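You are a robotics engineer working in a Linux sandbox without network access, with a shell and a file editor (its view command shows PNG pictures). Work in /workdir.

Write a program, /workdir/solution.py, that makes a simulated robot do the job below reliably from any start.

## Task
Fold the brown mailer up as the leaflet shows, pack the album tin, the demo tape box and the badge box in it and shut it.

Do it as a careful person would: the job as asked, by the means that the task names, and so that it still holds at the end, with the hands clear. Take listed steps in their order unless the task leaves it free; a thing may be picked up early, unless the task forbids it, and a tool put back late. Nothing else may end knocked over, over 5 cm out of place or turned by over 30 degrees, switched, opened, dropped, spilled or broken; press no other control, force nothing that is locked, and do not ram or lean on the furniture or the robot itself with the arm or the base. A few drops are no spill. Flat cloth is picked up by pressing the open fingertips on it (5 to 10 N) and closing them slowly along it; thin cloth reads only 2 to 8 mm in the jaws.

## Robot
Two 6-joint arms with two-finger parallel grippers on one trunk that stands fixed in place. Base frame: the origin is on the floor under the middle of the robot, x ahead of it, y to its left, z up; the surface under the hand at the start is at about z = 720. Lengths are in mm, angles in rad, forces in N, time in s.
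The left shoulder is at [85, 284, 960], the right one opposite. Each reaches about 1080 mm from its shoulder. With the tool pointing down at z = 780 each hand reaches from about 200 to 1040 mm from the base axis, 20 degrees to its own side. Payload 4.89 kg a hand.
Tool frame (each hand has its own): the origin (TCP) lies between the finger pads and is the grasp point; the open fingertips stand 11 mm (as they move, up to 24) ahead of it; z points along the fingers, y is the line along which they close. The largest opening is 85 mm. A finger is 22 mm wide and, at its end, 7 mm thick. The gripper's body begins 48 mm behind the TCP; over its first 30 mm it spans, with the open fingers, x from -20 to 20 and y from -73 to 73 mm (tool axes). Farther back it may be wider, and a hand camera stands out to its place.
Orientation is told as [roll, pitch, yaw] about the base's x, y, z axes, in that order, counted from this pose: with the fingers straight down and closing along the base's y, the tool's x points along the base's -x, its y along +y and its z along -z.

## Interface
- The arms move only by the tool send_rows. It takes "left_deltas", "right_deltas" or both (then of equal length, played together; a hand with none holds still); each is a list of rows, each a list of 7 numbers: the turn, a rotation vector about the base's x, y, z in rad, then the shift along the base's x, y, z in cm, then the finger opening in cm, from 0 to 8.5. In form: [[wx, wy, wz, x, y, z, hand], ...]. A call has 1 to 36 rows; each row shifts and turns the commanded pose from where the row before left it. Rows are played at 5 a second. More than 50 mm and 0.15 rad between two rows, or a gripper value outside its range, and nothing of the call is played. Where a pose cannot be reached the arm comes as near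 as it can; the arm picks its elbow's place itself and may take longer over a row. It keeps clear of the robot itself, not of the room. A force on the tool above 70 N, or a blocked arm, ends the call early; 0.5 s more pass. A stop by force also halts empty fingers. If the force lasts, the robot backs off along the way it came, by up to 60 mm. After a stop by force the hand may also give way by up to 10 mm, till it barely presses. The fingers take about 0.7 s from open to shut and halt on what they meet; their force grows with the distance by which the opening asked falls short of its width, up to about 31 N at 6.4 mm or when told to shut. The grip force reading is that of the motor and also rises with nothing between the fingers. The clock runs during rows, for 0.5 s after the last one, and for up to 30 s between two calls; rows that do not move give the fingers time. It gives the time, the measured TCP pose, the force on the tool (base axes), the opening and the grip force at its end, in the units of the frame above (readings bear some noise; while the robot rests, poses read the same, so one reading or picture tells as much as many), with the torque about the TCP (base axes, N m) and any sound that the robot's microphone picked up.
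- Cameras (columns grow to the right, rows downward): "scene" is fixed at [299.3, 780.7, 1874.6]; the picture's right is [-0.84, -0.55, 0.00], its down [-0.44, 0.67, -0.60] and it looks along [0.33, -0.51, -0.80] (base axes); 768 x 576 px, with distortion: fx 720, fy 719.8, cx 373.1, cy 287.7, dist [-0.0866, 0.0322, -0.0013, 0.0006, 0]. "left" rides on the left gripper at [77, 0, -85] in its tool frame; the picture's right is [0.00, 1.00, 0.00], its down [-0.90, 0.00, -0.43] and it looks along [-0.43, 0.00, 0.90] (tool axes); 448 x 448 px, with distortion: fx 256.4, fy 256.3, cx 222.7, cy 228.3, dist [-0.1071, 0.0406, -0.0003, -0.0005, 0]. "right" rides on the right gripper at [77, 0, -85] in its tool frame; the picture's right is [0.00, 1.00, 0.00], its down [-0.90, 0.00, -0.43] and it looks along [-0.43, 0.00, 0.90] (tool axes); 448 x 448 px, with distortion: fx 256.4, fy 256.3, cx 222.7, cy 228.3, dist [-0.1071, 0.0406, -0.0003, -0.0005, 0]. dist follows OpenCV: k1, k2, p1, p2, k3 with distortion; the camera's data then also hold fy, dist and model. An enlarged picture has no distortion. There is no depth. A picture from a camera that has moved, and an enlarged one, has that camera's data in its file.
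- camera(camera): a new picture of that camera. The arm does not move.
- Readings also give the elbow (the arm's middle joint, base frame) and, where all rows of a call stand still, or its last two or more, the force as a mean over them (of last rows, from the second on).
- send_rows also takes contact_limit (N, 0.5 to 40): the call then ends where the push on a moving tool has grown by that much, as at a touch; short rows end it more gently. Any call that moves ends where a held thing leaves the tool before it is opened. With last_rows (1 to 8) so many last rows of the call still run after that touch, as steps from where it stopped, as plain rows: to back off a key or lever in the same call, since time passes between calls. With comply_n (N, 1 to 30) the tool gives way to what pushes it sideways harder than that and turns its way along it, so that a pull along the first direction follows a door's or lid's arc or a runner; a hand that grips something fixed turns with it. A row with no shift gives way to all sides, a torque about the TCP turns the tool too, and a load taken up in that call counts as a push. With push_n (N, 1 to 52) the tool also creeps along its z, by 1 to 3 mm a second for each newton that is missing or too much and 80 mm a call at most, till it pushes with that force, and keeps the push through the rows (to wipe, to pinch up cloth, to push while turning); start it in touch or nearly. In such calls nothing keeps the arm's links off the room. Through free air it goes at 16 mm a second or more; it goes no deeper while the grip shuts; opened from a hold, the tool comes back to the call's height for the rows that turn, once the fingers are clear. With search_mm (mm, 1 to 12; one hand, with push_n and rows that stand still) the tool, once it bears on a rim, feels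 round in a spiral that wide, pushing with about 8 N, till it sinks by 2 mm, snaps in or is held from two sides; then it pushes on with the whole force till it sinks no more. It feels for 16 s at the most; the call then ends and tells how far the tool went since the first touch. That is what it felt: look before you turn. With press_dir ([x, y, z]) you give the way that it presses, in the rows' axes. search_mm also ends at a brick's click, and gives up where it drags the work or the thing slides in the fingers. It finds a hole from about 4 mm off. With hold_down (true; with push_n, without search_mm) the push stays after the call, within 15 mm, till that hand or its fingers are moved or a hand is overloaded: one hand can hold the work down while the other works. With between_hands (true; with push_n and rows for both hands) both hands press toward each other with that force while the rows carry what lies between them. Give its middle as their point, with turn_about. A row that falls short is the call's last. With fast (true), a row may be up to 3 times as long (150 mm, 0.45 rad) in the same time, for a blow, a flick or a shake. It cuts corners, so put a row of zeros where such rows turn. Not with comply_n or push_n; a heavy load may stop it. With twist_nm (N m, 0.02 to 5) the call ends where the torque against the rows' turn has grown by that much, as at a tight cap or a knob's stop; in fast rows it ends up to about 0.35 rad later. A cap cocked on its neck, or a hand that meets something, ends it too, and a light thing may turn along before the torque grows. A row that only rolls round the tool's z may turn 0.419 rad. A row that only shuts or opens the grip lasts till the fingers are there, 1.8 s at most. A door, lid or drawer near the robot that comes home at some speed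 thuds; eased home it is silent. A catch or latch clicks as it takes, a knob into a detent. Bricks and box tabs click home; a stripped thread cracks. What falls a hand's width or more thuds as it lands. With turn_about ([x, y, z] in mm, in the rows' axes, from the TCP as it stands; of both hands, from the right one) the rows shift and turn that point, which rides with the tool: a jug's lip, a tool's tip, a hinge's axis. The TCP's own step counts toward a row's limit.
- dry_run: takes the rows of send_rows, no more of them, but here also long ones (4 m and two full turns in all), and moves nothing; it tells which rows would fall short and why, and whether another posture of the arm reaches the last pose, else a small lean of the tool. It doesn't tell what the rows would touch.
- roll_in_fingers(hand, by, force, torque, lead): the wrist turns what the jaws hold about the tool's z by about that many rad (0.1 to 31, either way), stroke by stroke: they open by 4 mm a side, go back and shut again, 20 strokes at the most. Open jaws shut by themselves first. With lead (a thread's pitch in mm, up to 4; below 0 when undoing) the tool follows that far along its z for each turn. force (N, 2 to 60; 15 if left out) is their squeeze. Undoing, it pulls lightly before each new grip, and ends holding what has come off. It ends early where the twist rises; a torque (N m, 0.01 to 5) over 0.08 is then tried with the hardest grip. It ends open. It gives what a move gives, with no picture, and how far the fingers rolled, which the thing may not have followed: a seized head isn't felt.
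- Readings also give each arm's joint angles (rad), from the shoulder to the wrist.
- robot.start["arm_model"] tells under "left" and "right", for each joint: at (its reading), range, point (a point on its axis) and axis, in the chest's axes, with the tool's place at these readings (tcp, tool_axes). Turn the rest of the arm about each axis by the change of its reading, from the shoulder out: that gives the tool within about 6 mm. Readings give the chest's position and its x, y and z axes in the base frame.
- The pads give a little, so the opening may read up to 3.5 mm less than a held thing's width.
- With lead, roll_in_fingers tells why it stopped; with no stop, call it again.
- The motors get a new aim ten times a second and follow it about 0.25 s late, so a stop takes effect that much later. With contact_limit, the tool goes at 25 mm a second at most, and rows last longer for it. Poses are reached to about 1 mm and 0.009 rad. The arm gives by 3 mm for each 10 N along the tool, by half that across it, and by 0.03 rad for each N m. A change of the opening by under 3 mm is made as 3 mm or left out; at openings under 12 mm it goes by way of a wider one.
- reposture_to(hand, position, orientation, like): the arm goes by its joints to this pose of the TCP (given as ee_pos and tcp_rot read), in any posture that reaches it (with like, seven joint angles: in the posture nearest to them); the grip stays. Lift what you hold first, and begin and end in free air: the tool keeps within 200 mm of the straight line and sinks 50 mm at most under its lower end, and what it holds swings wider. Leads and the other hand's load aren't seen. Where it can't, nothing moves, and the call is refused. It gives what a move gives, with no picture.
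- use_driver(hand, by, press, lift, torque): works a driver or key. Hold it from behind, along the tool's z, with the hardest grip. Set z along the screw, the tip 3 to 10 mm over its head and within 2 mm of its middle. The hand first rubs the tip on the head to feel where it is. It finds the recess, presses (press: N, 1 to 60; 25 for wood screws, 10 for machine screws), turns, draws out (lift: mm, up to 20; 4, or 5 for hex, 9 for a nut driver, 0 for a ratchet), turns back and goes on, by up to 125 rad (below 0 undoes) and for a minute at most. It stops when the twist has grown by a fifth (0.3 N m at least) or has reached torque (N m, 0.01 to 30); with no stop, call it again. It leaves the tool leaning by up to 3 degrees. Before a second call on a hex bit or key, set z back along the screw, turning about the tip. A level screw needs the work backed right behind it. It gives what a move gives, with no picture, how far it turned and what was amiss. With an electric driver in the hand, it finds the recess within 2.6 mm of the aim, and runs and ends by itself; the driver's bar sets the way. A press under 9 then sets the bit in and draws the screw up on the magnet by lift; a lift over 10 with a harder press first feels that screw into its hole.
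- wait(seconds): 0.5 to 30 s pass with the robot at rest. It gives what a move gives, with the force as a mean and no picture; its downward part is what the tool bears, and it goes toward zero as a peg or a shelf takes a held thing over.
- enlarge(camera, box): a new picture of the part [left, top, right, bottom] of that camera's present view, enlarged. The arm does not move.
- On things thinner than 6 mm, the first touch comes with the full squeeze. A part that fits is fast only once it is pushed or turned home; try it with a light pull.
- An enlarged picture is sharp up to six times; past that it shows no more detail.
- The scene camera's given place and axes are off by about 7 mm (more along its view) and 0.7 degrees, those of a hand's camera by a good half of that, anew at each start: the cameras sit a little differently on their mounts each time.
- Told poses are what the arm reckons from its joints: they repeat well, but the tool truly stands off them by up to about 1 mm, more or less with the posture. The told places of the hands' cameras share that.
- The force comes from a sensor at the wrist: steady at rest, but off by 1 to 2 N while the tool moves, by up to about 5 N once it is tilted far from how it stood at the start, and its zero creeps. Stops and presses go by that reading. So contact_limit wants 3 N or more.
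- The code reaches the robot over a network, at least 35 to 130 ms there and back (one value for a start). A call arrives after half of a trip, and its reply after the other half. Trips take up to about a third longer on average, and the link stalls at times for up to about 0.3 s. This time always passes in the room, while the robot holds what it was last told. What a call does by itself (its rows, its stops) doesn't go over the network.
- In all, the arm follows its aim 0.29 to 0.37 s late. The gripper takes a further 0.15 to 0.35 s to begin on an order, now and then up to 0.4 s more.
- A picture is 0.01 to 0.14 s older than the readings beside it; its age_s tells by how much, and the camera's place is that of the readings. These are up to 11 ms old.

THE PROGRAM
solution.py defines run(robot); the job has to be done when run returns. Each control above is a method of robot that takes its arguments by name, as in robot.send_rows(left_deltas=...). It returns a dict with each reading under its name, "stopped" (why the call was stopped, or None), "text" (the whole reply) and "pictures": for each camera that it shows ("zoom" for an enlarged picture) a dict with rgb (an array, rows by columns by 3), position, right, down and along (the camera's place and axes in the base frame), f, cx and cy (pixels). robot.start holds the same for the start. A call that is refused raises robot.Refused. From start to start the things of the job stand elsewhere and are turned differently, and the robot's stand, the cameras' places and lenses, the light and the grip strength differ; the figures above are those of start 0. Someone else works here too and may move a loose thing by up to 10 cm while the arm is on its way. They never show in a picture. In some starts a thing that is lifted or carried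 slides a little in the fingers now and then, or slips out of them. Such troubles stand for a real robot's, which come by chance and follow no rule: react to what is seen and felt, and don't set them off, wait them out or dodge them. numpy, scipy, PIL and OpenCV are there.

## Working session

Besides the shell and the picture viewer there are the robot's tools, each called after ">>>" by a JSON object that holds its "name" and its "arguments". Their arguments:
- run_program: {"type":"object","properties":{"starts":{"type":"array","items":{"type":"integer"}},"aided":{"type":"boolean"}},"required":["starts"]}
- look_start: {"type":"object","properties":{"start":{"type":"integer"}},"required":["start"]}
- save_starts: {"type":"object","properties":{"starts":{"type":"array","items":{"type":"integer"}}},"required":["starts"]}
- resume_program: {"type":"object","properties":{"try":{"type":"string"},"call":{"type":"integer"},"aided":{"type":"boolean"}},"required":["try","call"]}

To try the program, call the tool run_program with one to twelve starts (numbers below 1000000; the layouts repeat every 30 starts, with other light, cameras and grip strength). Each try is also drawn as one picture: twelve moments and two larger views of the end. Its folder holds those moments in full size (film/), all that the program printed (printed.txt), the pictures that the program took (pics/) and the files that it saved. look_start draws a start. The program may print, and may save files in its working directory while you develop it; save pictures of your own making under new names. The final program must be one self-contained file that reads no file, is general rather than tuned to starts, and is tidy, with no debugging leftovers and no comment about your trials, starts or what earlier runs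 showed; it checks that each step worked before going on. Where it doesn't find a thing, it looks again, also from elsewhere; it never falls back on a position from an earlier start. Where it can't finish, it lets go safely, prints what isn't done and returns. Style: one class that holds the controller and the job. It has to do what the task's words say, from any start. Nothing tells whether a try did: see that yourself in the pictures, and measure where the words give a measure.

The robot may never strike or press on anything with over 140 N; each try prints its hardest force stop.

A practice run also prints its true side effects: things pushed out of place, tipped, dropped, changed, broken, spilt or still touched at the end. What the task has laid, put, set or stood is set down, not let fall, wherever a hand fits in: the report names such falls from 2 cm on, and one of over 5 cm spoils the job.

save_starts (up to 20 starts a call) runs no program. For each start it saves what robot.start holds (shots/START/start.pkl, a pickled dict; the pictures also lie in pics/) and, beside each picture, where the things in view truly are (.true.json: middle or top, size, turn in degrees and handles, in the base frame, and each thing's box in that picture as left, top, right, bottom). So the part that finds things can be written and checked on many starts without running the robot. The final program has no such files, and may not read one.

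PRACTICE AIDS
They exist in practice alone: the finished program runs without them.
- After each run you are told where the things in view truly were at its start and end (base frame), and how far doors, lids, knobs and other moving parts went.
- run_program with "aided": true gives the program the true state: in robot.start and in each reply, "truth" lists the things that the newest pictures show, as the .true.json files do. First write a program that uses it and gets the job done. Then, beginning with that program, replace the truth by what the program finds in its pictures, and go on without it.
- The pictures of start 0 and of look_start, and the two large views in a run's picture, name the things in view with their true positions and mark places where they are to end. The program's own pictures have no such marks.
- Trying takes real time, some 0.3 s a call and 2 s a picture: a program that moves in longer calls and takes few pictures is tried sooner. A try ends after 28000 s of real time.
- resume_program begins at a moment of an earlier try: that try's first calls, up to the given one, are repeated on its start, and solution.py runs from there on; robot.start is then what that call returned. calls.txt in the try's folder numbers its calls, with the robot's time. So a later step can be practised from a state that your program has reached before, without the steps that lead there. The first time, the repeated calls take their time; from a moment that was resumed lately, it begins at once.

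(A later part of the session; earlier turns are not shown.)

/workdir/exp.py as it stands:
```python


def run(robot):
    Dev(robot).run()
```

View /workdir/tmp/m.png

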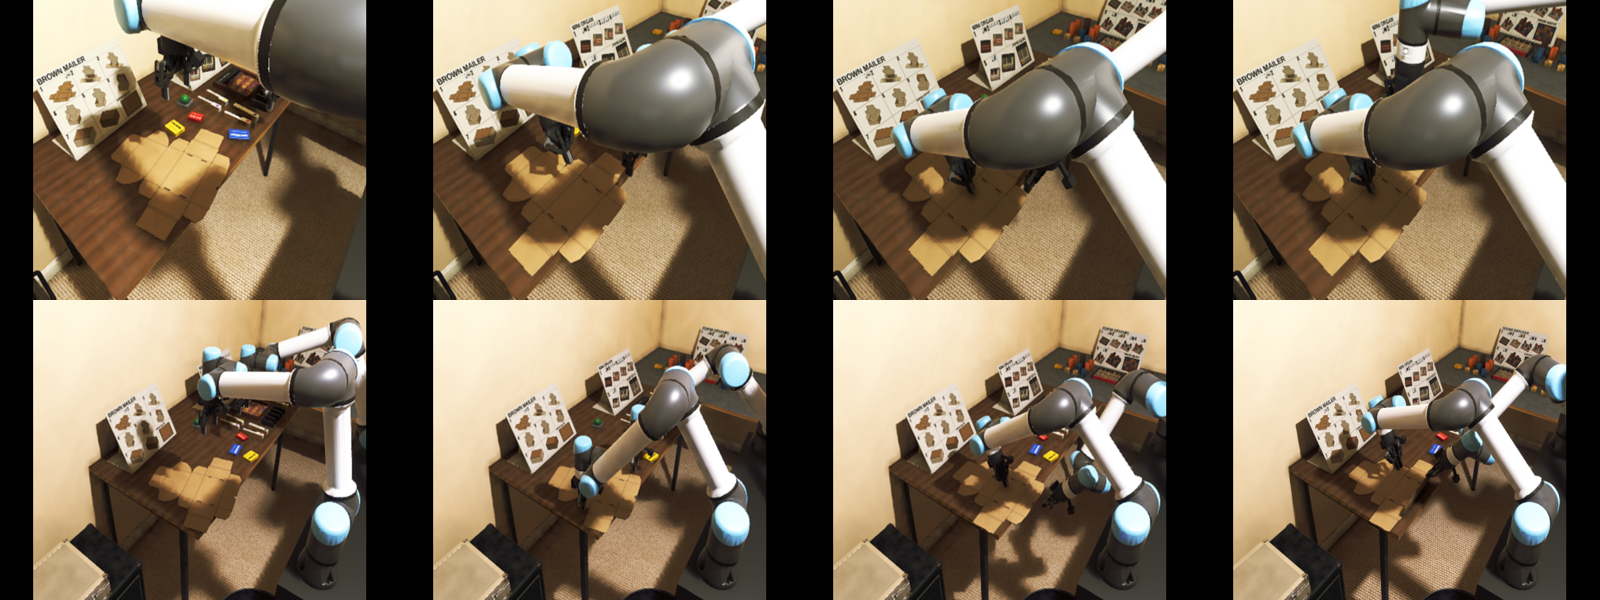

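```bash
cd /workdir; ls; wc -l job.py dev.py exp.py; cat job.py
```

```text
base.py
dev.py
exp.py
exp_lid.py
full.py
geo.py
job.py
job_036.py
last.sh
lay.py
log.txt
mk.sh
mock.py
mont.py
pics
runs
shots
solution.py
start0
t1.py
t2.py
t3.py
t4.py
t5.py
t6.py
tmp
util.py
vis.py
  947 job.py
   72 dev.py
    4 exp.py
 1023 total
"""Folds the brown mailer, packs the three things in it and shuts it.

Poses are 4 x 4 matrices, lengths are in mm and angles in degrees. The mailer's frame has its origin on the table under
the middle of the base, X toward the right side wall and Y toward the lid.
"""
import re
from itertools import product

import cv2
import numpy as np
from scipy.optimize import least_squares
from scipy.spatial.transform import Rotation

HANDS = ("left", "right")
SIDE = {"left": -1, "right": 1}
OTHER = {"left": "right", "right": "left"}
ARM_FOOT = {"left": np.array([60, 420, 960]), "right": np.array([60, -420, 960])}
CAMERA = (77, 0, -85)
FINGERS = np.array([(0, 330), (70, 325), (95, 275), (125, 262), (145, 275), (140, 340), (125, 392), (323, 392),
                    (308, 340), (303, 275), (323, 262), (353, 275), (378, 325), (448, 330), (448, 448), (0, 448)])
EX, EY, EZ = np.eye(3)
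DOWN = np.diag([-1.0, 1.0, -1.0])
TABLE = 720.0
ITEMS = {"album tin": (89, 53), "demo tape box": (75, 56), "badge box": (66, 46)}
ITEM_HEIGHT = 16
# Colours as log(red / green) and log(green / blue).
TINTS = {"album tin": (-0.4, -0.55), "demo tape box": (0.1, 1.3), "badge box": (1.05, 0.25), "ball": (-0.6, 0.5),
         "white": (0, 0), "lit card": (0.12, 0.5), "shaded card": (0.55, 0.65), "table": (0.45, 0.4)}
HALF_BLANK = [(10, -132.7), (90, -132.7), (122, -127.8), (147, -114.3), (147, -62), (166.4, -62), (172.7, -58), (245, -55.5),
              (245, 55.5), (172.7, 58), (166.4, 62), (147, 62), (147, 114.3), (122, 127.8), (90, 130.3), (92, 136.6),
              (103, 140.1), (113, 146.6), (123, 155.6), (135, 168.6), (145.8, 185.6), (145.8, 223.6), (82.2, 247.6),
              (77, 254), (77, 300), (71, 315), (56, 321), (0, 321)]


# Geometry

def sin(deg):
    return np.sin(np.radians(deg))


def cos(deg):
    return np.cos(np.radians(deg))


def unit(v):
    v = np.asarray(v, float)
    return v / np.linalg.norm(v)


def rigid(R=np.eye(3), p=(0, 0, 0)):
    T = np.eye(4)
    T[:3, :3], T[:3, 3] = R, p
    return T


def shift(x=0.0, y=0.0, z=0.0):
    return rigid(p=(x, y, z))


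def turn(axis, deg, about=(0, 0, 0)):
    R = Rotation.from_rotvec(unit(axis) * np.radians(deg)).as_matrix()
    return rigid(R, np.asarray(about, float) - R @ about)


def on_table(x, y, yaw):
    return shift(x, y, TABLE) @ turn(EZ, yaw)


def apply(T, points):
    return np.asarray(points, float) @ T[:3, :3].T + T[:3, 3]


def within(T, points):
    """The points in the frame T."""
    return apply(np.linalg.inv(T), points)


def delta(A, B):
    """Rotation vector (rad) and shift that take pose A to pose B."""
    return np.r_[Rotation.from_matrix(B[:3, :3] @ A[:3, :3].T).as_rotvec(), B[:3, 3] - A[:3, 3]]


def between(A, B, part):
    d = delta(A, B) * part
    return rigid(Rotation.from_rotvec(d[:3]).as_matrix() @ A[:3, :3], A[:3, 3] + d[3:])


def near(A, B, distance, angle):
    d = delta(A, B)
    return np.linalg.norm(d[3:]) < distance and np.degrees(np.linalg.norm(d[:3])) < angle


def box_gap(points, middle, half):
    """Distance of each point from an upright box."""
    return np.linalg.norm(np.maximum(np.abs(points - np.asarray(middle)) - half, 0), axis=-1)


# The hands

def tool(point, z, x, at=(0, 0, 0)):
    """Tool pose with its z and (roughly) its x as given and its own point `at` on `point`."""
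    z = unit(z)
    y = unit(np.cross(z, x))
    R = np.c_[np.cross(y, z), y, z]
    return rigid(R, np.asarray(point, float) - R @ at)


def reach(opening):
    """How far the fingertips stand ahead of the TCP."""
    return np.sqrt(57 ** 2 - (opening / 2 - 5.5) ** 2) - 32.8


def poke(point, normal, z, x):
    """Pose of the shut fingertips, lying against a plane at `point` from the side of its `normal`."""
    T = tool(point, z, x, (0, 0, reach(0)))
    n = T[:3, :3].T @ normal
    return shift(*(np.asarray(normal) * (11 * abs(n[0]) + 7 * abs(n[1])))) @ T


def posture(hand, T):
    """How far the arm is stretched (817 is straight) and how far the wrist is rolled at this pose."""
    wrist = T[:3, 3] - 242 * T[:3, 2] - ARM_FOOT[hand]
    heading = np.arctan2(wrist[1], wrist[0]) - SIDE[hand] * np.arcsin(min(1, 134 / np.hypot(*wrist[:2])))
    out = np.array([np.cos(heading), np.sin(heading), 0])
    link = unit(np.cross(T[:3, 2], np.cross(EZ, out)))
    wrist -= 100 * link
    return np.hypot(wrist @ out, wrist[2]), np.degrees(np.arctan2(link @ T[:3, 1], -link @ T[:3, 0]))


def viewpoint(hand, target, heading, height):
    """An upright pose within reach from which the hand's camera looks along `heading` at `target`."""
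    ahead = np.array([cos(heading), sin(heading), 0])
    T = tool(np.array([*target[:2], TABLE + height]) - 0.3 * height * ahead, -EZ, -ahead, CAMERA)
    while posture(hand, T)[0] > 790:
        T = shift(*(10 * unit(ARM_FOOT[hand] - T[:3, 3]))) @ T
    return T


# The mailer's panels, each as the turn from where it lies in the flat blank

def front(angle):
    return turn(-EX, angle, (0, -61.3, 1.5))


def back(angle):
    return turn(EX, angle, (0, 61.3, 1.5))


def ear(wall, side, angle):
    return wall @ turn((0, -side, 0), angle, (90 * side, 0, 1.5))


def lid(wall, lean):
    return back(wall) @ turn(EX, lean - wall, (0, 133.6, 1.5))


def flap(lean, angle):
    return lid(89, lean) @ turn(EX, angle, (0, 254, 1.5))


# Pictures

def edges(line, height, spacing=4):
    """Points with the directions toward the card, along a line that has the card on its left and its mirror image."""
    found = []
    for a, b in zip(line, line[1:]):
        a, b = np.array([*a, height]), np.array([*b, height])
        count = int(np.linalg.norm(b - a) / spacing)
        found += [(a + (b - a) * (k + 0.5) / count, np.cross(EZ, unit(b - a))) for k in range(count)]
    return np.vstack([found, np.array(found) * (-1, 1, 1)])


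BLANK = edges(HALF_BLANK, 3)
RIM = np.vstack([edges([(14, -62.8), (88, -62.8)], 73, 2), edges([(94.7, -58), (94.7, 20)], 75, 2)])


def mounted(view, error):
    """The view corrected for its camera's mount: three turns and three shifts in the camera's own axes."""
    axes = Rotation.from_rotvec(np.radians(error[:3])).as_matrix() @ view["told axes"]
    return dict(view, axes=axes, place=view["position"] + error[3:] @ view["told axes"])


def sample(view, points):
    """The picture's lightness at a grid of points, NaN where they do not show."""
    q = (points - view["place"]) @ view["axes"].T
    xy = q[..., :2] / np.maximum(q[..., 2:], 1)
    r2 = np.minimum((xy ** 2).sum(-1, keepdims=True), 2)
    pixels = xy * (1 + view["dist"][0] * r2 + view["dist"][1] * r2 ** 2) * view["f"] + (view["cx"], view["cy"])
    return cv2.remap(view["rgb"][..., 1], np.float32(pixels), None, cv2.INTER_LINEAR, borderValue=np.nan)


def land(view, rays, height):
    """Where rays, given in the camera's axes, come down to that height over the table."""
    rays = rays @ view["axes"]
    return view["place"] + rays * ((TABLE + height - view["place"][2]) / rays[:, 2])[:, None]


def search(view, model, guess, spread, turns, step):
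    """The pose within `spread` and `turns` of the guess at which most of the model lies on edges in the picture."""
    size, span = int(np.linalg.norm(model[:, 0, :2], axis=1).max() / step) + 2, int(spread / step)
    x, y = np.meshgrid(*[np.arange(-size - span, size + span + 1) * step] * 2)
    top = np.log(sample(view, apply(guess, np.dstack([x, y, np.full(x.shape, model[:, 0, 2].mean())]))))
    slope = np.nan_to_num(np.dstack(np.gradient(top)[::-1]))
    slope = cv2.GaussianBlur(slope / (np.linalg.norm(slope, axis=2, keepdims=True) + 0.15), None, 1.0)
    best = (-np.inf,)
    for angle in range(-turns, turns + 1, 3):
        turned = apply(turn(EZ, angle), model)[..., :2]
        pattern = np.zeros((2 * size + 1, 2 * size + 1, 2), np.float32)
        column, row = np.round(turned[:, 0] / step + size).astype(int).T
        pattern[row, column] = turned[:, 1]
        _, score, _, at = cv2.minMaxLoc(cv2.matchTemplate(slope, pattern, cv2.TM_CCORR))
        if score > best[0]:
            best = (score, guess @ shift(*((np.array(at) - span) * step)) @ turn(EZ, angle))
    return best[1]


def trace(view, model, pose, width):
    """The model's points whose edge shows within `width`, the rays to those edges, and how many points are in view."""
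    offsets = np.arange(-width - 2, width + 2.1, 0.25)
    points = apply(pose, model[:, :1] + offsets[:, None] * model[:, 1:])
    profile = sample(view, points)
    seen = np.isfinite(profile).all(1)
    profile = np.nan_to_num(profile)
    rise = cv2.GaussianBlur(profile[:, 8:] - profile[:, :-8], (9, 1), 0)
    rows, peak = np.arange(len(model)), rise.argmax(1)
    good = seen & (peak > 3) & (peak < rise.shape[1] - 4) & (rise[rows, peak] > 0.1 * profile[rows, peak])
    return model[good], (points[rows, peak + 4][good] - view["place"]) @ view["axes"].T, int(seen.sum())


def patches(view, name, height):
    """The rectangles around the patches of that colour, taken to lie at `height`: their poses and sides."""
    tint = np.nan_to_num(-np.diff(np.log(cv2.GaussianBlur(view["rgb"], (3, 3), 0))))
    nearest = np.linalg.norm(tint[:, :, None] - list(TINTS.values()), axis=3).argmin(2)
    patch = cv2.morphologyEx(np.uint8(nearest == list(TINTS).index(name)), cv2.MORPH_CLOSE, np.ones((3, 3)))
    lens = np.array([[view["f"], 0, view["cx"]], [0, view["f"], view["cy"]], [0, 0, 1]])
    for contour in cv2.findContours(patch, cv2.RETR_EXTERNAL, cv2.CHAIN_APPROX_NONE)[0]:
        if cv2.contourArea(contour) > 60:
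            rays = cv2.undistortPoints(np.float64(contour), lens, np.array(view["dist"]))[:, 0]
            points = land(view, np.c_[rays, np.ones(len(rays))], height)
            middle, sides, angle = cv2.minAreaRect(np.float32(points[:, :2]))
            yield on_table(*middle, angle + 90 * (sides[0] < sides[1])), np.sort(sides)[::-1]


def spot(view, name, level=0):
    """The pose of that item if the picture shows all of it."""
    best = (14, None)
    for pose, sides in patches(view, name, (level + 0.5) * ITEM_HEIGHT):
        eye = within(pose, view["place"])
        error = np.abs(sides - ITEMS[name] - ITEM_HEIGHT * np.abs(eye[:2]) / eye[2]).max()
        if error < best[0]:
            best = (error, pose)
    return best[1]


class Job:
    def __init__(self, robot):
        self.robot = robot
        self.last = robot.start
        self.pose = {h: self.measured(h) for h in HANDS}
        self.grip = {h: min(85.0, self.last[h + "_width"]) for h in HANDS}
        self.mount = {h: np.zeros(6) for h in HANDS}
        self.box = on_table(720, 200, -90)  # the mailer; until it is seen, only where the search begins
        self.hold = None  # the holding hand in the mailer's frame
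        self.edge = None  # x of the table's front edge
        self.items = {}
        self.ball = None
        self.clicks = 0

    def run(self):
        steps = (("laying the blank ready", self.lay_out), ("the front and back walls", self.fold_walls),
                 ("the side walls", self.fold_sides), ("packing", self.pack_all),
                 ("the lid's flap and wings", self.fold_lid), ("shutting the lid", self.shut))
        for k, (_, step) in enumerate(steps):
            try:
                step()
            except (RuntimeError, self.robot.Refused) as trouble:
                print(f"Stopped: {trouble}. Not done: {', '.join(name for name, _ in steps[k:])}.")
                return self.withdraw()
        print("The mailer is folded, packed and shut.")

    # Moving

    def note(self, reply):
        self.last = reply
        self.clicks += str(reply.get("heard")).count("click")
        return reply

    def measured(self, hand):
        R = Rotation.from_euler("xyz", self.last[hand + "_tcp_rot"]).as_matrix()
        return rigid(R @ DOWN, self.last[hand + "_ee_pos"])

    def move(self, paths, step=45.0, spin=0.14, **options):
        """Plays {hand: [(pose, opening), ...]}, None for what stays. Tells whether a touch ended it."""
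        track = {h: [(self.pose[h], self.grip[h])] for h in paths}
        for k in range(max(len(path) for path in paths.values())):
            legs = {}
            for h, path in paths.items():
                (A, g0), (B, g1) = track[h][-1], path[k] if k < len(path) else (None, None)
                legs[h] = (A, A if B is None else B, g0, g0 if g1 is None else g1)
            lengths = [np.linalg.norm(delta(A, B).reshape(2, 3), axis=1) / (spin, step) for A, B, _, _ in legs.values()]
            n = max(1, int(np.ceil(np.max(lengths) - 1e-6)))
            for h, (A, B, g0, g1) in legs.items():
                track[h] += [(between(A, B, i / n), g0 + (g1 - g0) * i / n) for i in range(1, n + 1)]
        count = len(next(iter(track.values())))
        for first in range(1, count, 36):
            rows = {h + "_deltas": [] for h in paths}
            for h in paths:
                for T, opening in track[h][first:first + 36]:
                    row = delta(self.pose[h], T)
                    rows[h + "_deltas"].append([float(v) for v in (*row[:3], *(row[3:] / 10), opening / 10)])
                    self.pose[h], self.grip[h] = T, opening
            stopped = self.note(self.robot.send_rows(**rows, **options))["stopped"]
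            if stopped:
                self.pose.update({h: self.measured(h) for h in paths})
                row = re.search(r"row (\d+)", stopped)
                if "left the tool" in stopped and row:
                    rest = min(first + int(row.group(1)) - 1, count - 1)
                    return self.move({h: track[h][rest:] for h in paths}, step, spin, **options)
                if "contact_limit" not in options:
                    raise RuntimeError(stopped)
                return True
        return False

    def go(self, hand, *path, **options):
        return self.move({hand: list(path)}, **options)

    def lift(self, hand, height):
        self.go(hand, (shift(z=height) @ self.pose[hand], None))

    def travel(self, hand, goal, opening=None, height=0):
        """Moves over to `goal`, no lower than `height` on the way, rolling the wrist the way that its range allows."""
        ends = [shift(z=max(0, TABLE + height - T[2, 3])) @ T for T in (self.pose[hand], goal)]
        rolls = [posture(hand, T)[1] for T in ends]
        plain = [T @ turn(EZ, -roll) for T, roll in zip(ends, rolls)]
        way = [between(*plain, k) @ turn(EZ, np.interp(k, (0, 1), rolls)) for k in (0.25, 0.5, 0.75)]
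        self.go(hand, *[(T, opening) for T in (ends[0], *way, ends[1], goal)])

    def rest(self, hand, opening=None, height=0):
        """Takes the hand to its waiting place beside the mailer."""
        self.travel(hand, self.box @ tool((SIDE[hand] * 235, -50, 170), -EZ, -EY), opening, height)
< truncated lines 375-697 >
...poke(apply(T, (SIDE[hand] * 60, -120, 0)), -T[:3, 2], z, -EY), 0

        clear = stick(60, (SIDE[hand] * 70, 0, 30))
        self.go(hand, clear, *[stick(a) for a in (60, 80, 94, 94, 60)], clear)
        self.log("front rest")

    def fold_side(self, hand, pivot):
        """Lifts the side flap, rolls it over the ears between the two fingertips and seats it."""
        s, holder = SIDE[hand], OTHER[hand]

        def jaws(out, height, slope, opening):
            """The edge of the fingertip that works the inner wall at that place, the tool sloping inward."""
            T = tool((s * out, 0, height), (-s * cos(slope), 0, -sin(slope)), -EY)
            upper = np.sign(T[:3, 1] @ (-s, 0, 1))
            return self.box @ T @ shift(0, -upper * opening / 2, -reach(opening)), opening

        def wedge(bend):
            """One fingertip on the outer wall and one on the inner wall, which is bent over by `bend`."""
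            inner = np.array([93.2, 74.7]) + 6.3 * np.array([-sin(bend / 2), cos(bend / 2)])
            inner += np.interp(bend, (80, 140), (46, 60)) * np.array([-sin(bend), cos(bend)])
            inner += 1.5 * np.array([cos(bend), sin(bend)])
            inner[1] = max(inner[1], np.interp(bend, (156, 180), (19, 22)))
            span = inner - (94.7, np.interp(bend, (0, 80, 140, 160, 180), (43, 27, 15, 16, 21.5)))
            inner[0] -= np.interp(bend, (50, 90), (-1, 1.5))
            return jaws(*inner, max(22, np.degrees(np.arctan2(-span[0], span[1]))), min(85, np.linalg.norm(span)))

        clicks = self.clicks
        self.travel(hand, self.box @ tool((s * 230, 0, 140), -EZ, -EY), 85); self.look(hand)
        tipped = self.box @ turn(EY, -s * np.degrees(95 / (250 + pivot)), (-s * pivot, 0, 0))
        self.move({holder: [self.carry(tipped)], hand: [jaws(275, 70, 33, 0)]})
        self.go(hand, jaws(275, 34, 33, 0), jaws(220, 34, 33, 0))
        self.log("under")
        self.move({holder: [self.carry(self.box)], hand: [jaws(205, 55, 33, 0), jaws(175, 90, 26, 0), jaws(145, 116, 22, 0)]}, step=20)
        self.go(hand, *[jaws(145, 116, 22, opening) for opening in (20, 40, 60, 85, 85)])
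        self.log("opened")
        self.go(hand, *[wedge(bend) for bend in range(6, 151, 6)], step=15)
        self.log("bend 150")
        for start in (150, 160, 170):
            self.go(hand, *[wedge(start + more) for more in (2.5, 5, 7.5, 10)])
            self.log(f"bend {start + 10}")
        self.need(self.pinch(hand, 9), f"the {hand} wall does not fold")
        for _ in range(3):
            self.seat(hand)
            if self.clicks > clicks:
                return
        raise RuntimeError(f"the {hand} wall's tabs do not click home")

    @staticmethod
    def astride(hand, height):
        return tool((SIDE[hand] * 90.3, 0, height), -EZ, -EY)

    def seat(self, hand):
        """Pinches the double wall so that its tabs stand over their slots and pushes them home with the palm."""
        self.go(hand, (None, 15))
        self.go(hand, (self.box @ self.astride(hand, 33), None))
        self.go(hand, (None, 0))
        self.go(hand, (self.box @ self.astride(hand, 17), None), step=6)
        self.log("palm")
        self.go(hand, (self.box @ self.astride(hand, 33), None), (None, 15))
        self.go(hand, (self.box @ self.astride(hand, 18), None), step=3, contact_limit=16)
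        self.log("palm open")
        self.go(hand, (self.box @ self.astride(hand, 45), 20))
        self.log("seated")

    # Packing

    def pack_all(self):
        """Stacks the items in the box, those first that the right hand can take upright."""
        self.gate()
        order = sorted(ITEMS, key=lambda name: name not in self.items or not self.choose_grasp(name, ())[2])
        for level, name in enumerate(order):
            self.pack(name, level)
            self.log("packed")

    def gate(self, opening=None):
        """The right hand's way point between the items and the box, clear of the lid."""
        self.travel("right", self.box @ tool((235, -20, 130), -EZ, -EY), opening)

    def pack(self, name, level):
        for _ in range(6):
            grasp, width, upright = self.pick(name)
            self.gate()
            if self.holds("right", width) and upright:
                self.find_box()
                self.rest("left", height=290)
            if not self.holds("right", width):
                continue
            if not upright:
                self.items[name] = rigid(self.items[name][:3, :3], apply(self.box, (200, -10, 0)))
                self.travel("right", shift(z=40) @ self.items[name] @ grasp, None, 90)
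                self.set_down(self.items[name] @ grasp, width)
                continue
            place = self.box @ tool((0, 4, 3 + level * ITEM_HEIGHT + 3), -EZ, -EY, (0, 0, reach(width)))
            self.travel("right", shift(z=100 - level * ITEM_HEIGHT) @ place, None, 130)
            self.set_down(place, width)
            self.gate(85)
            pose = spot(self.find_box(), name, level)
            self.log(f"inside {None if pose is None else within(self.box, pose[:3, 3]).round()}")
            if pose is not None and np.all(np.abs(within(self.box, pose[:3, 3])[:2]) < (55, 35)):
                del self.items[name]
                return
        raise RuntimeError(f"the {name} does not get into the box")

    def choose_grasp(self, name, failed):
        """The best pinch for the right hand: its pose in the item's frame, its width and whether it is upright."""
        item, size = self.items[name], ITEMS[name]
        others = {other: pose for other, pose in self.items.items() if other != name}
        body = np.array([(0, -55, -40), (0, 55, -40), (0, -45, -75), (0, 45, -75), CAMERA, (0, 0, -130), (0, 0, -190), (0, 0, -250)])
        girth = np.array([20, 20, 22, 22, 24, 42, 42, 55])
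        choices = []
        for quarter, tilt, skew, camera, short in product(range(4), range(0, 51, 10), (0, -12, 12, -22, 22), (-1, 1), (0, 1)):
            length, width = size[::-1] if quarter % 2 else size
            if width + 0.8 * abs(skew) > 76 or (camera < 0 and tilt > 20) or (not tilt and (skew or short)):
                continue
            tip = (-short * (length / 2 - 16) + 8 * sin(tilt), 0, 3 + 11 * sin(tilt))
            grasp = turn(EZ, 90 * quarter + skew) @ tool(tip, (sin(tilt), 0, -cos(tilt)), camera * EX, (0, 0, reach(width)))
            T = item @ grasp
            stretch, roll = posture("right", T)
            cost = tilt + abs(skew) + 8 * short + (width - size[1]) + abs(roll) / 20
            cost += 20 * max(0, stretch - 804) + 20 * max(0, abs(roll) - 160)
            cost += 25 * sum(abs(T[:3, 1] @ earlier[:3, 1]) > 0.9 for earlier in failed)
            points = np.array([apply(shift(z=z) @ T, body) for z in (0, 50, 100)])
            gap = np.minimum(box_gap(within(self.box, points), (0, 0, 38), (95, 63, 38)),
                             box_gap(within(self.box, points), (0, 85, 165), (146, 25, 95)))
            if self.ball is not None:
                gap = np.minimum(gap, box_gap(points, self.ball, (25, 25, 50)))
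            cost += 3 * max(0, 8 - (gap - girth).min())
            fingers = apply(T, [(x, y * (width / 2 + 14), reach(width)) for x in (-11, 11) for y in (-1, 1)])
            for other, pose in others.items():
                cost += 5 * max(0, 8 - box_gap(within(pose, fingers), (0, 0, 0), (*np.divide(ITEMS[other], 2), 20)).min())
            choices.append((cost, grasp, width, not tilt))
        return min(choices, key=lambda choice: choice[0])[1:]

    def aside(self, T):
        """The pose moved out to the right, till the hand passes the lid."""
        x, y, _ = within(self.box, T[:3, 3])
        return shift(*(self.box[:3, 0] * (max(0, 270 - x) if y > 10 else 0))) @ T

    def pick(self, name):
        """Looks at the item from just over it, grips it and lifts it. Gives what choose_grasp gave."""
        failed = []
        for attempt in range(8):
            if name not in self.items:
                self.need(self.survey([name]), f"the {name} is not to be seen")
                self.gate()
            grasp, width, upright = self.choose_grasp(name, failed)
            over = shift(z=70) @ self.items[name] @ grasp
            self.travel("right", self.aside(over), 85, 130)
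            self.go("right", (over, None))
            pose = spot(self.look("right"), name)
            self.seen_item(name, pose)
            if pose is not None:
                pose = pose @ turn(EZ, 180 * (pose[:3, 0] @ self.items[name][:3, 0] < 0))
                stayed, self.items[name] = near(pose, self.items[name], 15, 10), pose
                if stayed and self.take(pose @ grasp, width):
                    return grasp, width, upright
                failed += [pose @ grasp] * stayed
            else:
                self.go("right", (self.aside(over), None))
                self.need(self.survey([name]), f"the {name} is not to be seen")
                self.gate()
        raise RuntimeError(f"the {name} cannot be gripped")

    def take(self, grip, width):
        """Comes down on an item, grips and lifts it, and tells whether it is held."""
        opening = 85 if grip[2, 2] > -0.99 else min(85, width + 18)
        self.go("right", (shift(z=50) @ grip, opening), (shift(z=22) @ grip, None))
        if self.go("right", (grip, None), step=5, contact_limit=6) or not self.pinch("right", width):
            self.go("right", (None, opening))
        over = shift(z=100) @ grip
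        self.go("right", (over, None), (self.aside(over), None), step=30)
        self.log("lifted")
        return self.grip["right"] == 0 and self.holds("right", width)

    def set_down(self, pose, width):
        if self.holds("right", width):
            self.go("right", (shift(z=20) @ pose, None))
            self.go("right", (shift(z=-8) @ pose, None), step=4, contact_limit=4)
            self.log("set")
        self.go("right", (None, min(85, width + 14)))
        self.lift("right", 110)

    # The lid

    def fold_lid(self):
        self.rest("left", height=290)
        self.hold = shift(y=-28) @ self.astride("right", 55)
        self.travel("right", self.box @ shift(z=70) @ self.hold, 60)
        self.go("right", self.carry(self.box))
        self.need(self.pinch("right", 9), "the right wall is not in the fingers")
        self.take_flap("left", 78, 6)
        way = ((76, 25), (70, 45), (62, 65), (55, 85), (50, 102), (48, 116), (48, 116), (56, 95), (66, 72), (75, 54))
        self.go("left", *[(self.flap_grip("left", *angles), None) for angles in way])
        self.log("flap rest")
        self.let_go("right", 30, 70)
        self.rest("right", 0)
        self.fold_wing("right")
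        self.let_go("left", 60, 90)
        self.find_box()
        self.rest("left", 0, 290)
        self.take_flap("right", 75, 54)
        self.fold_wing("left")
        self.rest("left")
        self.let_go("right", 60, 90)
        self.rest("right", 0)

    def flap_grip(self, hand, lean, angle):
        s = SIDE[hand]
        return self.box @ flap(lean, angle) @ tool((s * 25, 298, 1.5), (-s * sin(28), -cos(28), 0), s * EX)

    def take_flap(self, hand, lean, angle):
        grip = self.flap_grip(hand, lean, angle)
        self.travel(hand, grip @ shift(z=-75), 75, 200)
        self.go(hand, (grip, None))
        self.need(self.pinch(hand, 3), "the tuck flap is not in the fingers")

    def fold_wing(self, hand):
        s = SIDE[hand]

        def stick(angle, off=(0, 0, 0)):
            T = turn((0, -s, 0), angle, (82.2 * s, 0, 1.5))
            skew = np.interp(angle, (0, 180), (-5, 35))
            z = (-s * cos(28) * cos(skew), -sin(28), -cos(28) * sin(skew))
            return self.box @ lid(89, 75) @ shift(*off) @ poke(apply(T, (s * 126, 189, 0)), -T[:3, 2], z, EZ), 0

        self.travel(hand, *stick(-20, (s * 80, 20, 0)), 150)
        self.go(hand, *[stick(a) for a in (*range(-20, 141, 20), 155, 170, 177, 181, 181)])
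        self.log("wing")
        self.go(hand, *[stick(a) for a in (160, 135, 110, 80)], stick(80, (s * 80, 20, 0)))
        self.log("wing rest")

    def shut(self):
        self.find_box()
        self.crease_lid()
        self.tuck()
        self.rest("right")
        self.look_from("left", self.box @ tool((0, 45, 290), -EZ, -EY), 250)
        self.log("end")

    def crease_lid(self):
        """Bends the lid over with upright fingertips on its fold to the flap, where they do not push the box along."""
        def tip(lean, height=0):
            T = flap(lean, np.interp(lean, (77, 120), (56, 66)))
            fold, edge = apply(T, (0, 254, 1.5)), apply(T, (0, 272, 0))
            y = np.interp(lean, (110, 135), (edge[1] + 11, fold[1] - 4))
            return self.box @ tool((-10, y, max(edge[2], fold[2] + 2) + height), -EZ, -EY, (0, 0, reach(0))), 0

        self.travel("left", *tip(66, 25), 270)
        self.go("left", *[tip(lean) for lean in (*range(70, 167, 6), *range(158, 125, -8))], tip(126, 50))
        self.log("forward (128,56)")

    def tuck(self):
        """The left hand steers the flap in while the right one backs the box; then the right one shuts the lid."""
        def backstop(*off):
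            z = (-cos(42) * cos(24), -cos(42) * sin(24), -sin(42))
            return self.box @ shift(*off) @ poke((25, 64, 35), EY, z, -EY), 0

        def wedge(lean, angle, away=0):
            """One fingertip on the lid and one on the flap."""
            radius = np.interp(lean, (148, 157), (43, 38))
            on_lid, on_flap = apply(flap(lean, 0), (-10, 254 - radius, 0)), apply(flap(lean, angle), (-10, 254 + radius, 0))
            opening = np.linalg.norm(on_lid - on_flap)
            T = tool((on_lid + on_flap) / 2, np.cross(on_lid - on_flap, EX), -EX, (0, 0, reach(opening) + away))
            return self.box @ T, opening

        def stick(lean, down=0):
            T = lid(90, lean)
            return self.box @ shift(z=-down) @ poke(apply(T, (52, 228, 0)), -T[:3, 2], (-0.55, 0, -0.85), -EY), 0

        self.go("right", backstop(60, 25, 70), backstop(10, 15, 15), backstop())
        self.travel("left", *wedge(128, 56, 45))
        self.go("left", wedge(130, 58))
        self.go("left", *[wedge(*angles) for angles in ((134, 72), (138, 86), (140, 100), (141, 114), (141, 114))], step=8, spin=0.07)
        self.log("bent (141,114)")
        self.go("left", *[wedge(*angles) for angles in ((147, 114), (152, 112), (157, 108))], step=8, spin=0.07)
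        self.log("bent (157,108)")
        self.go("right", backstop(10, 15, 15), backstop(50, 20, 110), stick(145), stick(153), stick(159))
        self.let_go("left", self.grip["left"] + 10, 70)
        self.log("left")
        self.go("right", *[stick(lean) for lean in range(162, 178, 3)])
        self.log("lowered")
        self.go("right", stick(180, 3), step=2, contact_limit=15)
        self.log(f"pressed {self.last['right_ee_pos']}")
        self.lift("right", 90)
        self.log("shut")
```

```bash
cd /workdir; cat dev.py exp.py mk.sh last.sh
```

```text
import pickle, inspect
CHEAT = True
SHORT = {'front wall':'F','back wall':'B','left front ear':'lfe','right front ear':'rfe','left back ear':'lbe','right back ear':'rbe','left outer wall':'Lo','right outer wall':'Ro','left wall top':'Lt','right wall top':'Rt','left inner wall':'Li','right inner wall':'Ri','lid':'lid','left lid wing':'lw','right lid wing':'rw','tuck flap':'tk'}
class Dev(Job):
    def __init__(s, robot):
        s.truth = {}; s.seen = {}; super().__init__(robot); s.f = open('log.txt', 'w'); s.note(robot.start)
        s.n = 0
        if STATE:
            for k, v in pickle.loads(bytes.fromhex(STATE)).items(): setattr(s, k, v)
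    def note(s, r):
        s.n = getattr(s, 'n', 0) + 1
        for t in r.get('truth', None) or []: s.truth[t['name']] = t
        if r.get('stopped') and hasattr(s, 'f'): print('   STOP', r['stopped'][:150], file=s.f, flush=True)
        if hasattr(s, 'f'):
            for l in r.get('text', '').split('\n'):
                if any(w in l for w in ('sound', 'short', 'heard')): print('   |', l[:150], file=s.f, flush=True)
        return super().note(r)
    def truebox(s):
        t = s.truth['brown mailer']; return shift(t['centre'][0], t['centre'][1], 720) @ turn(EZ, t['yaw'])
    def log(s, tag=''):
        r = s.last; o = f"#{s.n} {tag} t{r['t']:.0f}"; B = getattr(s, 'box', np.eye(4)); Bi = np.linalg.inv(B)
        fm = lambda v: ','.join(f'{x:.0f}' for x in v)
        for h in HANDS:
            T = s.measured(h); F = B[:3, :3].T @ r[h + '_wrist_force']
            e = np.linalg.norm(T[:3, 3] - s.pose[h][:3, 3])
            if np.linalg.norm(F) > 2.5: o += f" {h[0].upper()}F[{fm(F)}]"
            if e > 1.5: o += f" {h[0].upper()}err{e:.0f}"
            if abs(r[h + '_width'] - s.grip[h]) > (2 if s.grip[h] else 3.5) or (s.grip[h] < 30 and .3 < r[h + '_width'] < 2.2): o += f" {h[0].upper()}w{r[h+'_width']:.1f}"
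        for t in r.get('truth', []):
            if t['name'] == 'brown mailer':
                o += f" M[{fm(apply(Bi, t['centre']))}],{t['yaw']:.0f},{t['tilt']}"
            if t['name'] in ITEMS:
                p = apply(Bi, t['centre']).round()
                if np.abs(p - s.seen.get(t['name'], 0)).max() > 1.5: o += f" {t['name'][:5]}[{fm(p)}],{t['yaw']:.0f},{t['tilt']}"; s.seen[t['name']] = p
            k = SHORT.get(t['name'][13:])
            if k and abs(t['now'] - s.seen.get(k, 0)) > 0.9: o += f" {k}={t['now']:.0f}"; s.seen[k] = t['now']
        print(o, file=s.f, flush=True)
        with open('states.txt', 'a') as g: print(s.n, pickle.dumps({k: v for k, v in vars(s).items() if k not in ('robot', 'last', 'f', 'sc')}).hex(), file=g)
    def err(s, pose, t):
        d = within(pose, t['centre']); a = t['yaw'] - np.degrees(np.arctan2(pose[1, 0], pose[0, 0]))
        return f"err[{d[0]:.1f},{d[1]:.1f}] {(a + 90) % 180 - 90:.1f}"
    def seen_pose(s, pose, text):
        t = s.truth.get('brown mailer')
        print(f'   see #{s.n}', pose[:2, 3].round(), text, s.err(pose, t) if t else '', file=s.f, flush=True)
    def seen_item(s, name, pose):
        t = s.truth.get(name)
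        print(f'   item #{s.n}', name, None if pose is None else (pose[:2, 3].round(), s.err(pose, t) if t else ''), file=s.f, flush=True)
    def look(s, hand):
        v = super().look(hand); s.n += 1; s.pics = getattr(s, 'pics', 0) + 1
        import sys
        raw = {k: v[k] for k in v if k != 'rgb'}; raw['rgb'] = np.nan_to_num(v['rgb'] - 8).astype(np.uint8)
        raw.update(box=s.box, truth=dict(s.truth) if 'truth' in s.last else {}, caller=[f.function for f in inspect.stack()[1:5]])
        pickle.dump(raw, open(f'view_{s.n:03d}.pkl', 'wb'))
        return v
    def locate(s, views, model, *a, **k):
        ok = super().locate(views, model, *a, **k)
        if model is RIM and CHEAT and 'truth' in s.last: s.box = s.truebox(); return True
        return ok
    def bad(s, **k):
        return any(not lo <= s.seen.get(n, 0) <= hi for n, (lo, hi) in k.items())
    def shot(s, cam='scene', at=(0, 30, 60), half=170):
        if cam != 'scene': return s.note(s.robot.camera(camera=cam))
        if not hasattr(s, 'sc'):
            s.sc = s.robot.start['pictures'].get('scene') or s.note(s.robot.camera(camera='scene'))['pictures']['scene']
        c = s.sc
        q = np.array([c['right'], c['down'], c['along']]) @ (apply(s.box, at) - c['position'])
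        u, v = c['f'] * q[0] / q[2] + c['cx'], c['f'] * q[1] / q[2] + c['cy']; k = half * c['f'] / q[2]
        return s.note(s.robot.enlarge(camera='scene', box=[int(max(0,u - k * 4 / 3)), int(max(0,v - k)), int(min(767,u + k * 4 / 3)), int(min(575,v + k))]))




def run(robot):
    Dev(robot).run()
cat job.py dev.py exp.py > solution.py
if [ -n "$1" ]; then echo "STATE = '$(grep "^$2 " runs/$1_*/states.txt | tail -1 | cut -d' ' -f2)'" >> solution.py; else echo "STATE = ''" >> solution.py; fi
d=$(ls -d runs/* | sort | tail -1); echo $d; cat $d/log.txt; ls $d/pics | grep png | tr '\n' ' '
```

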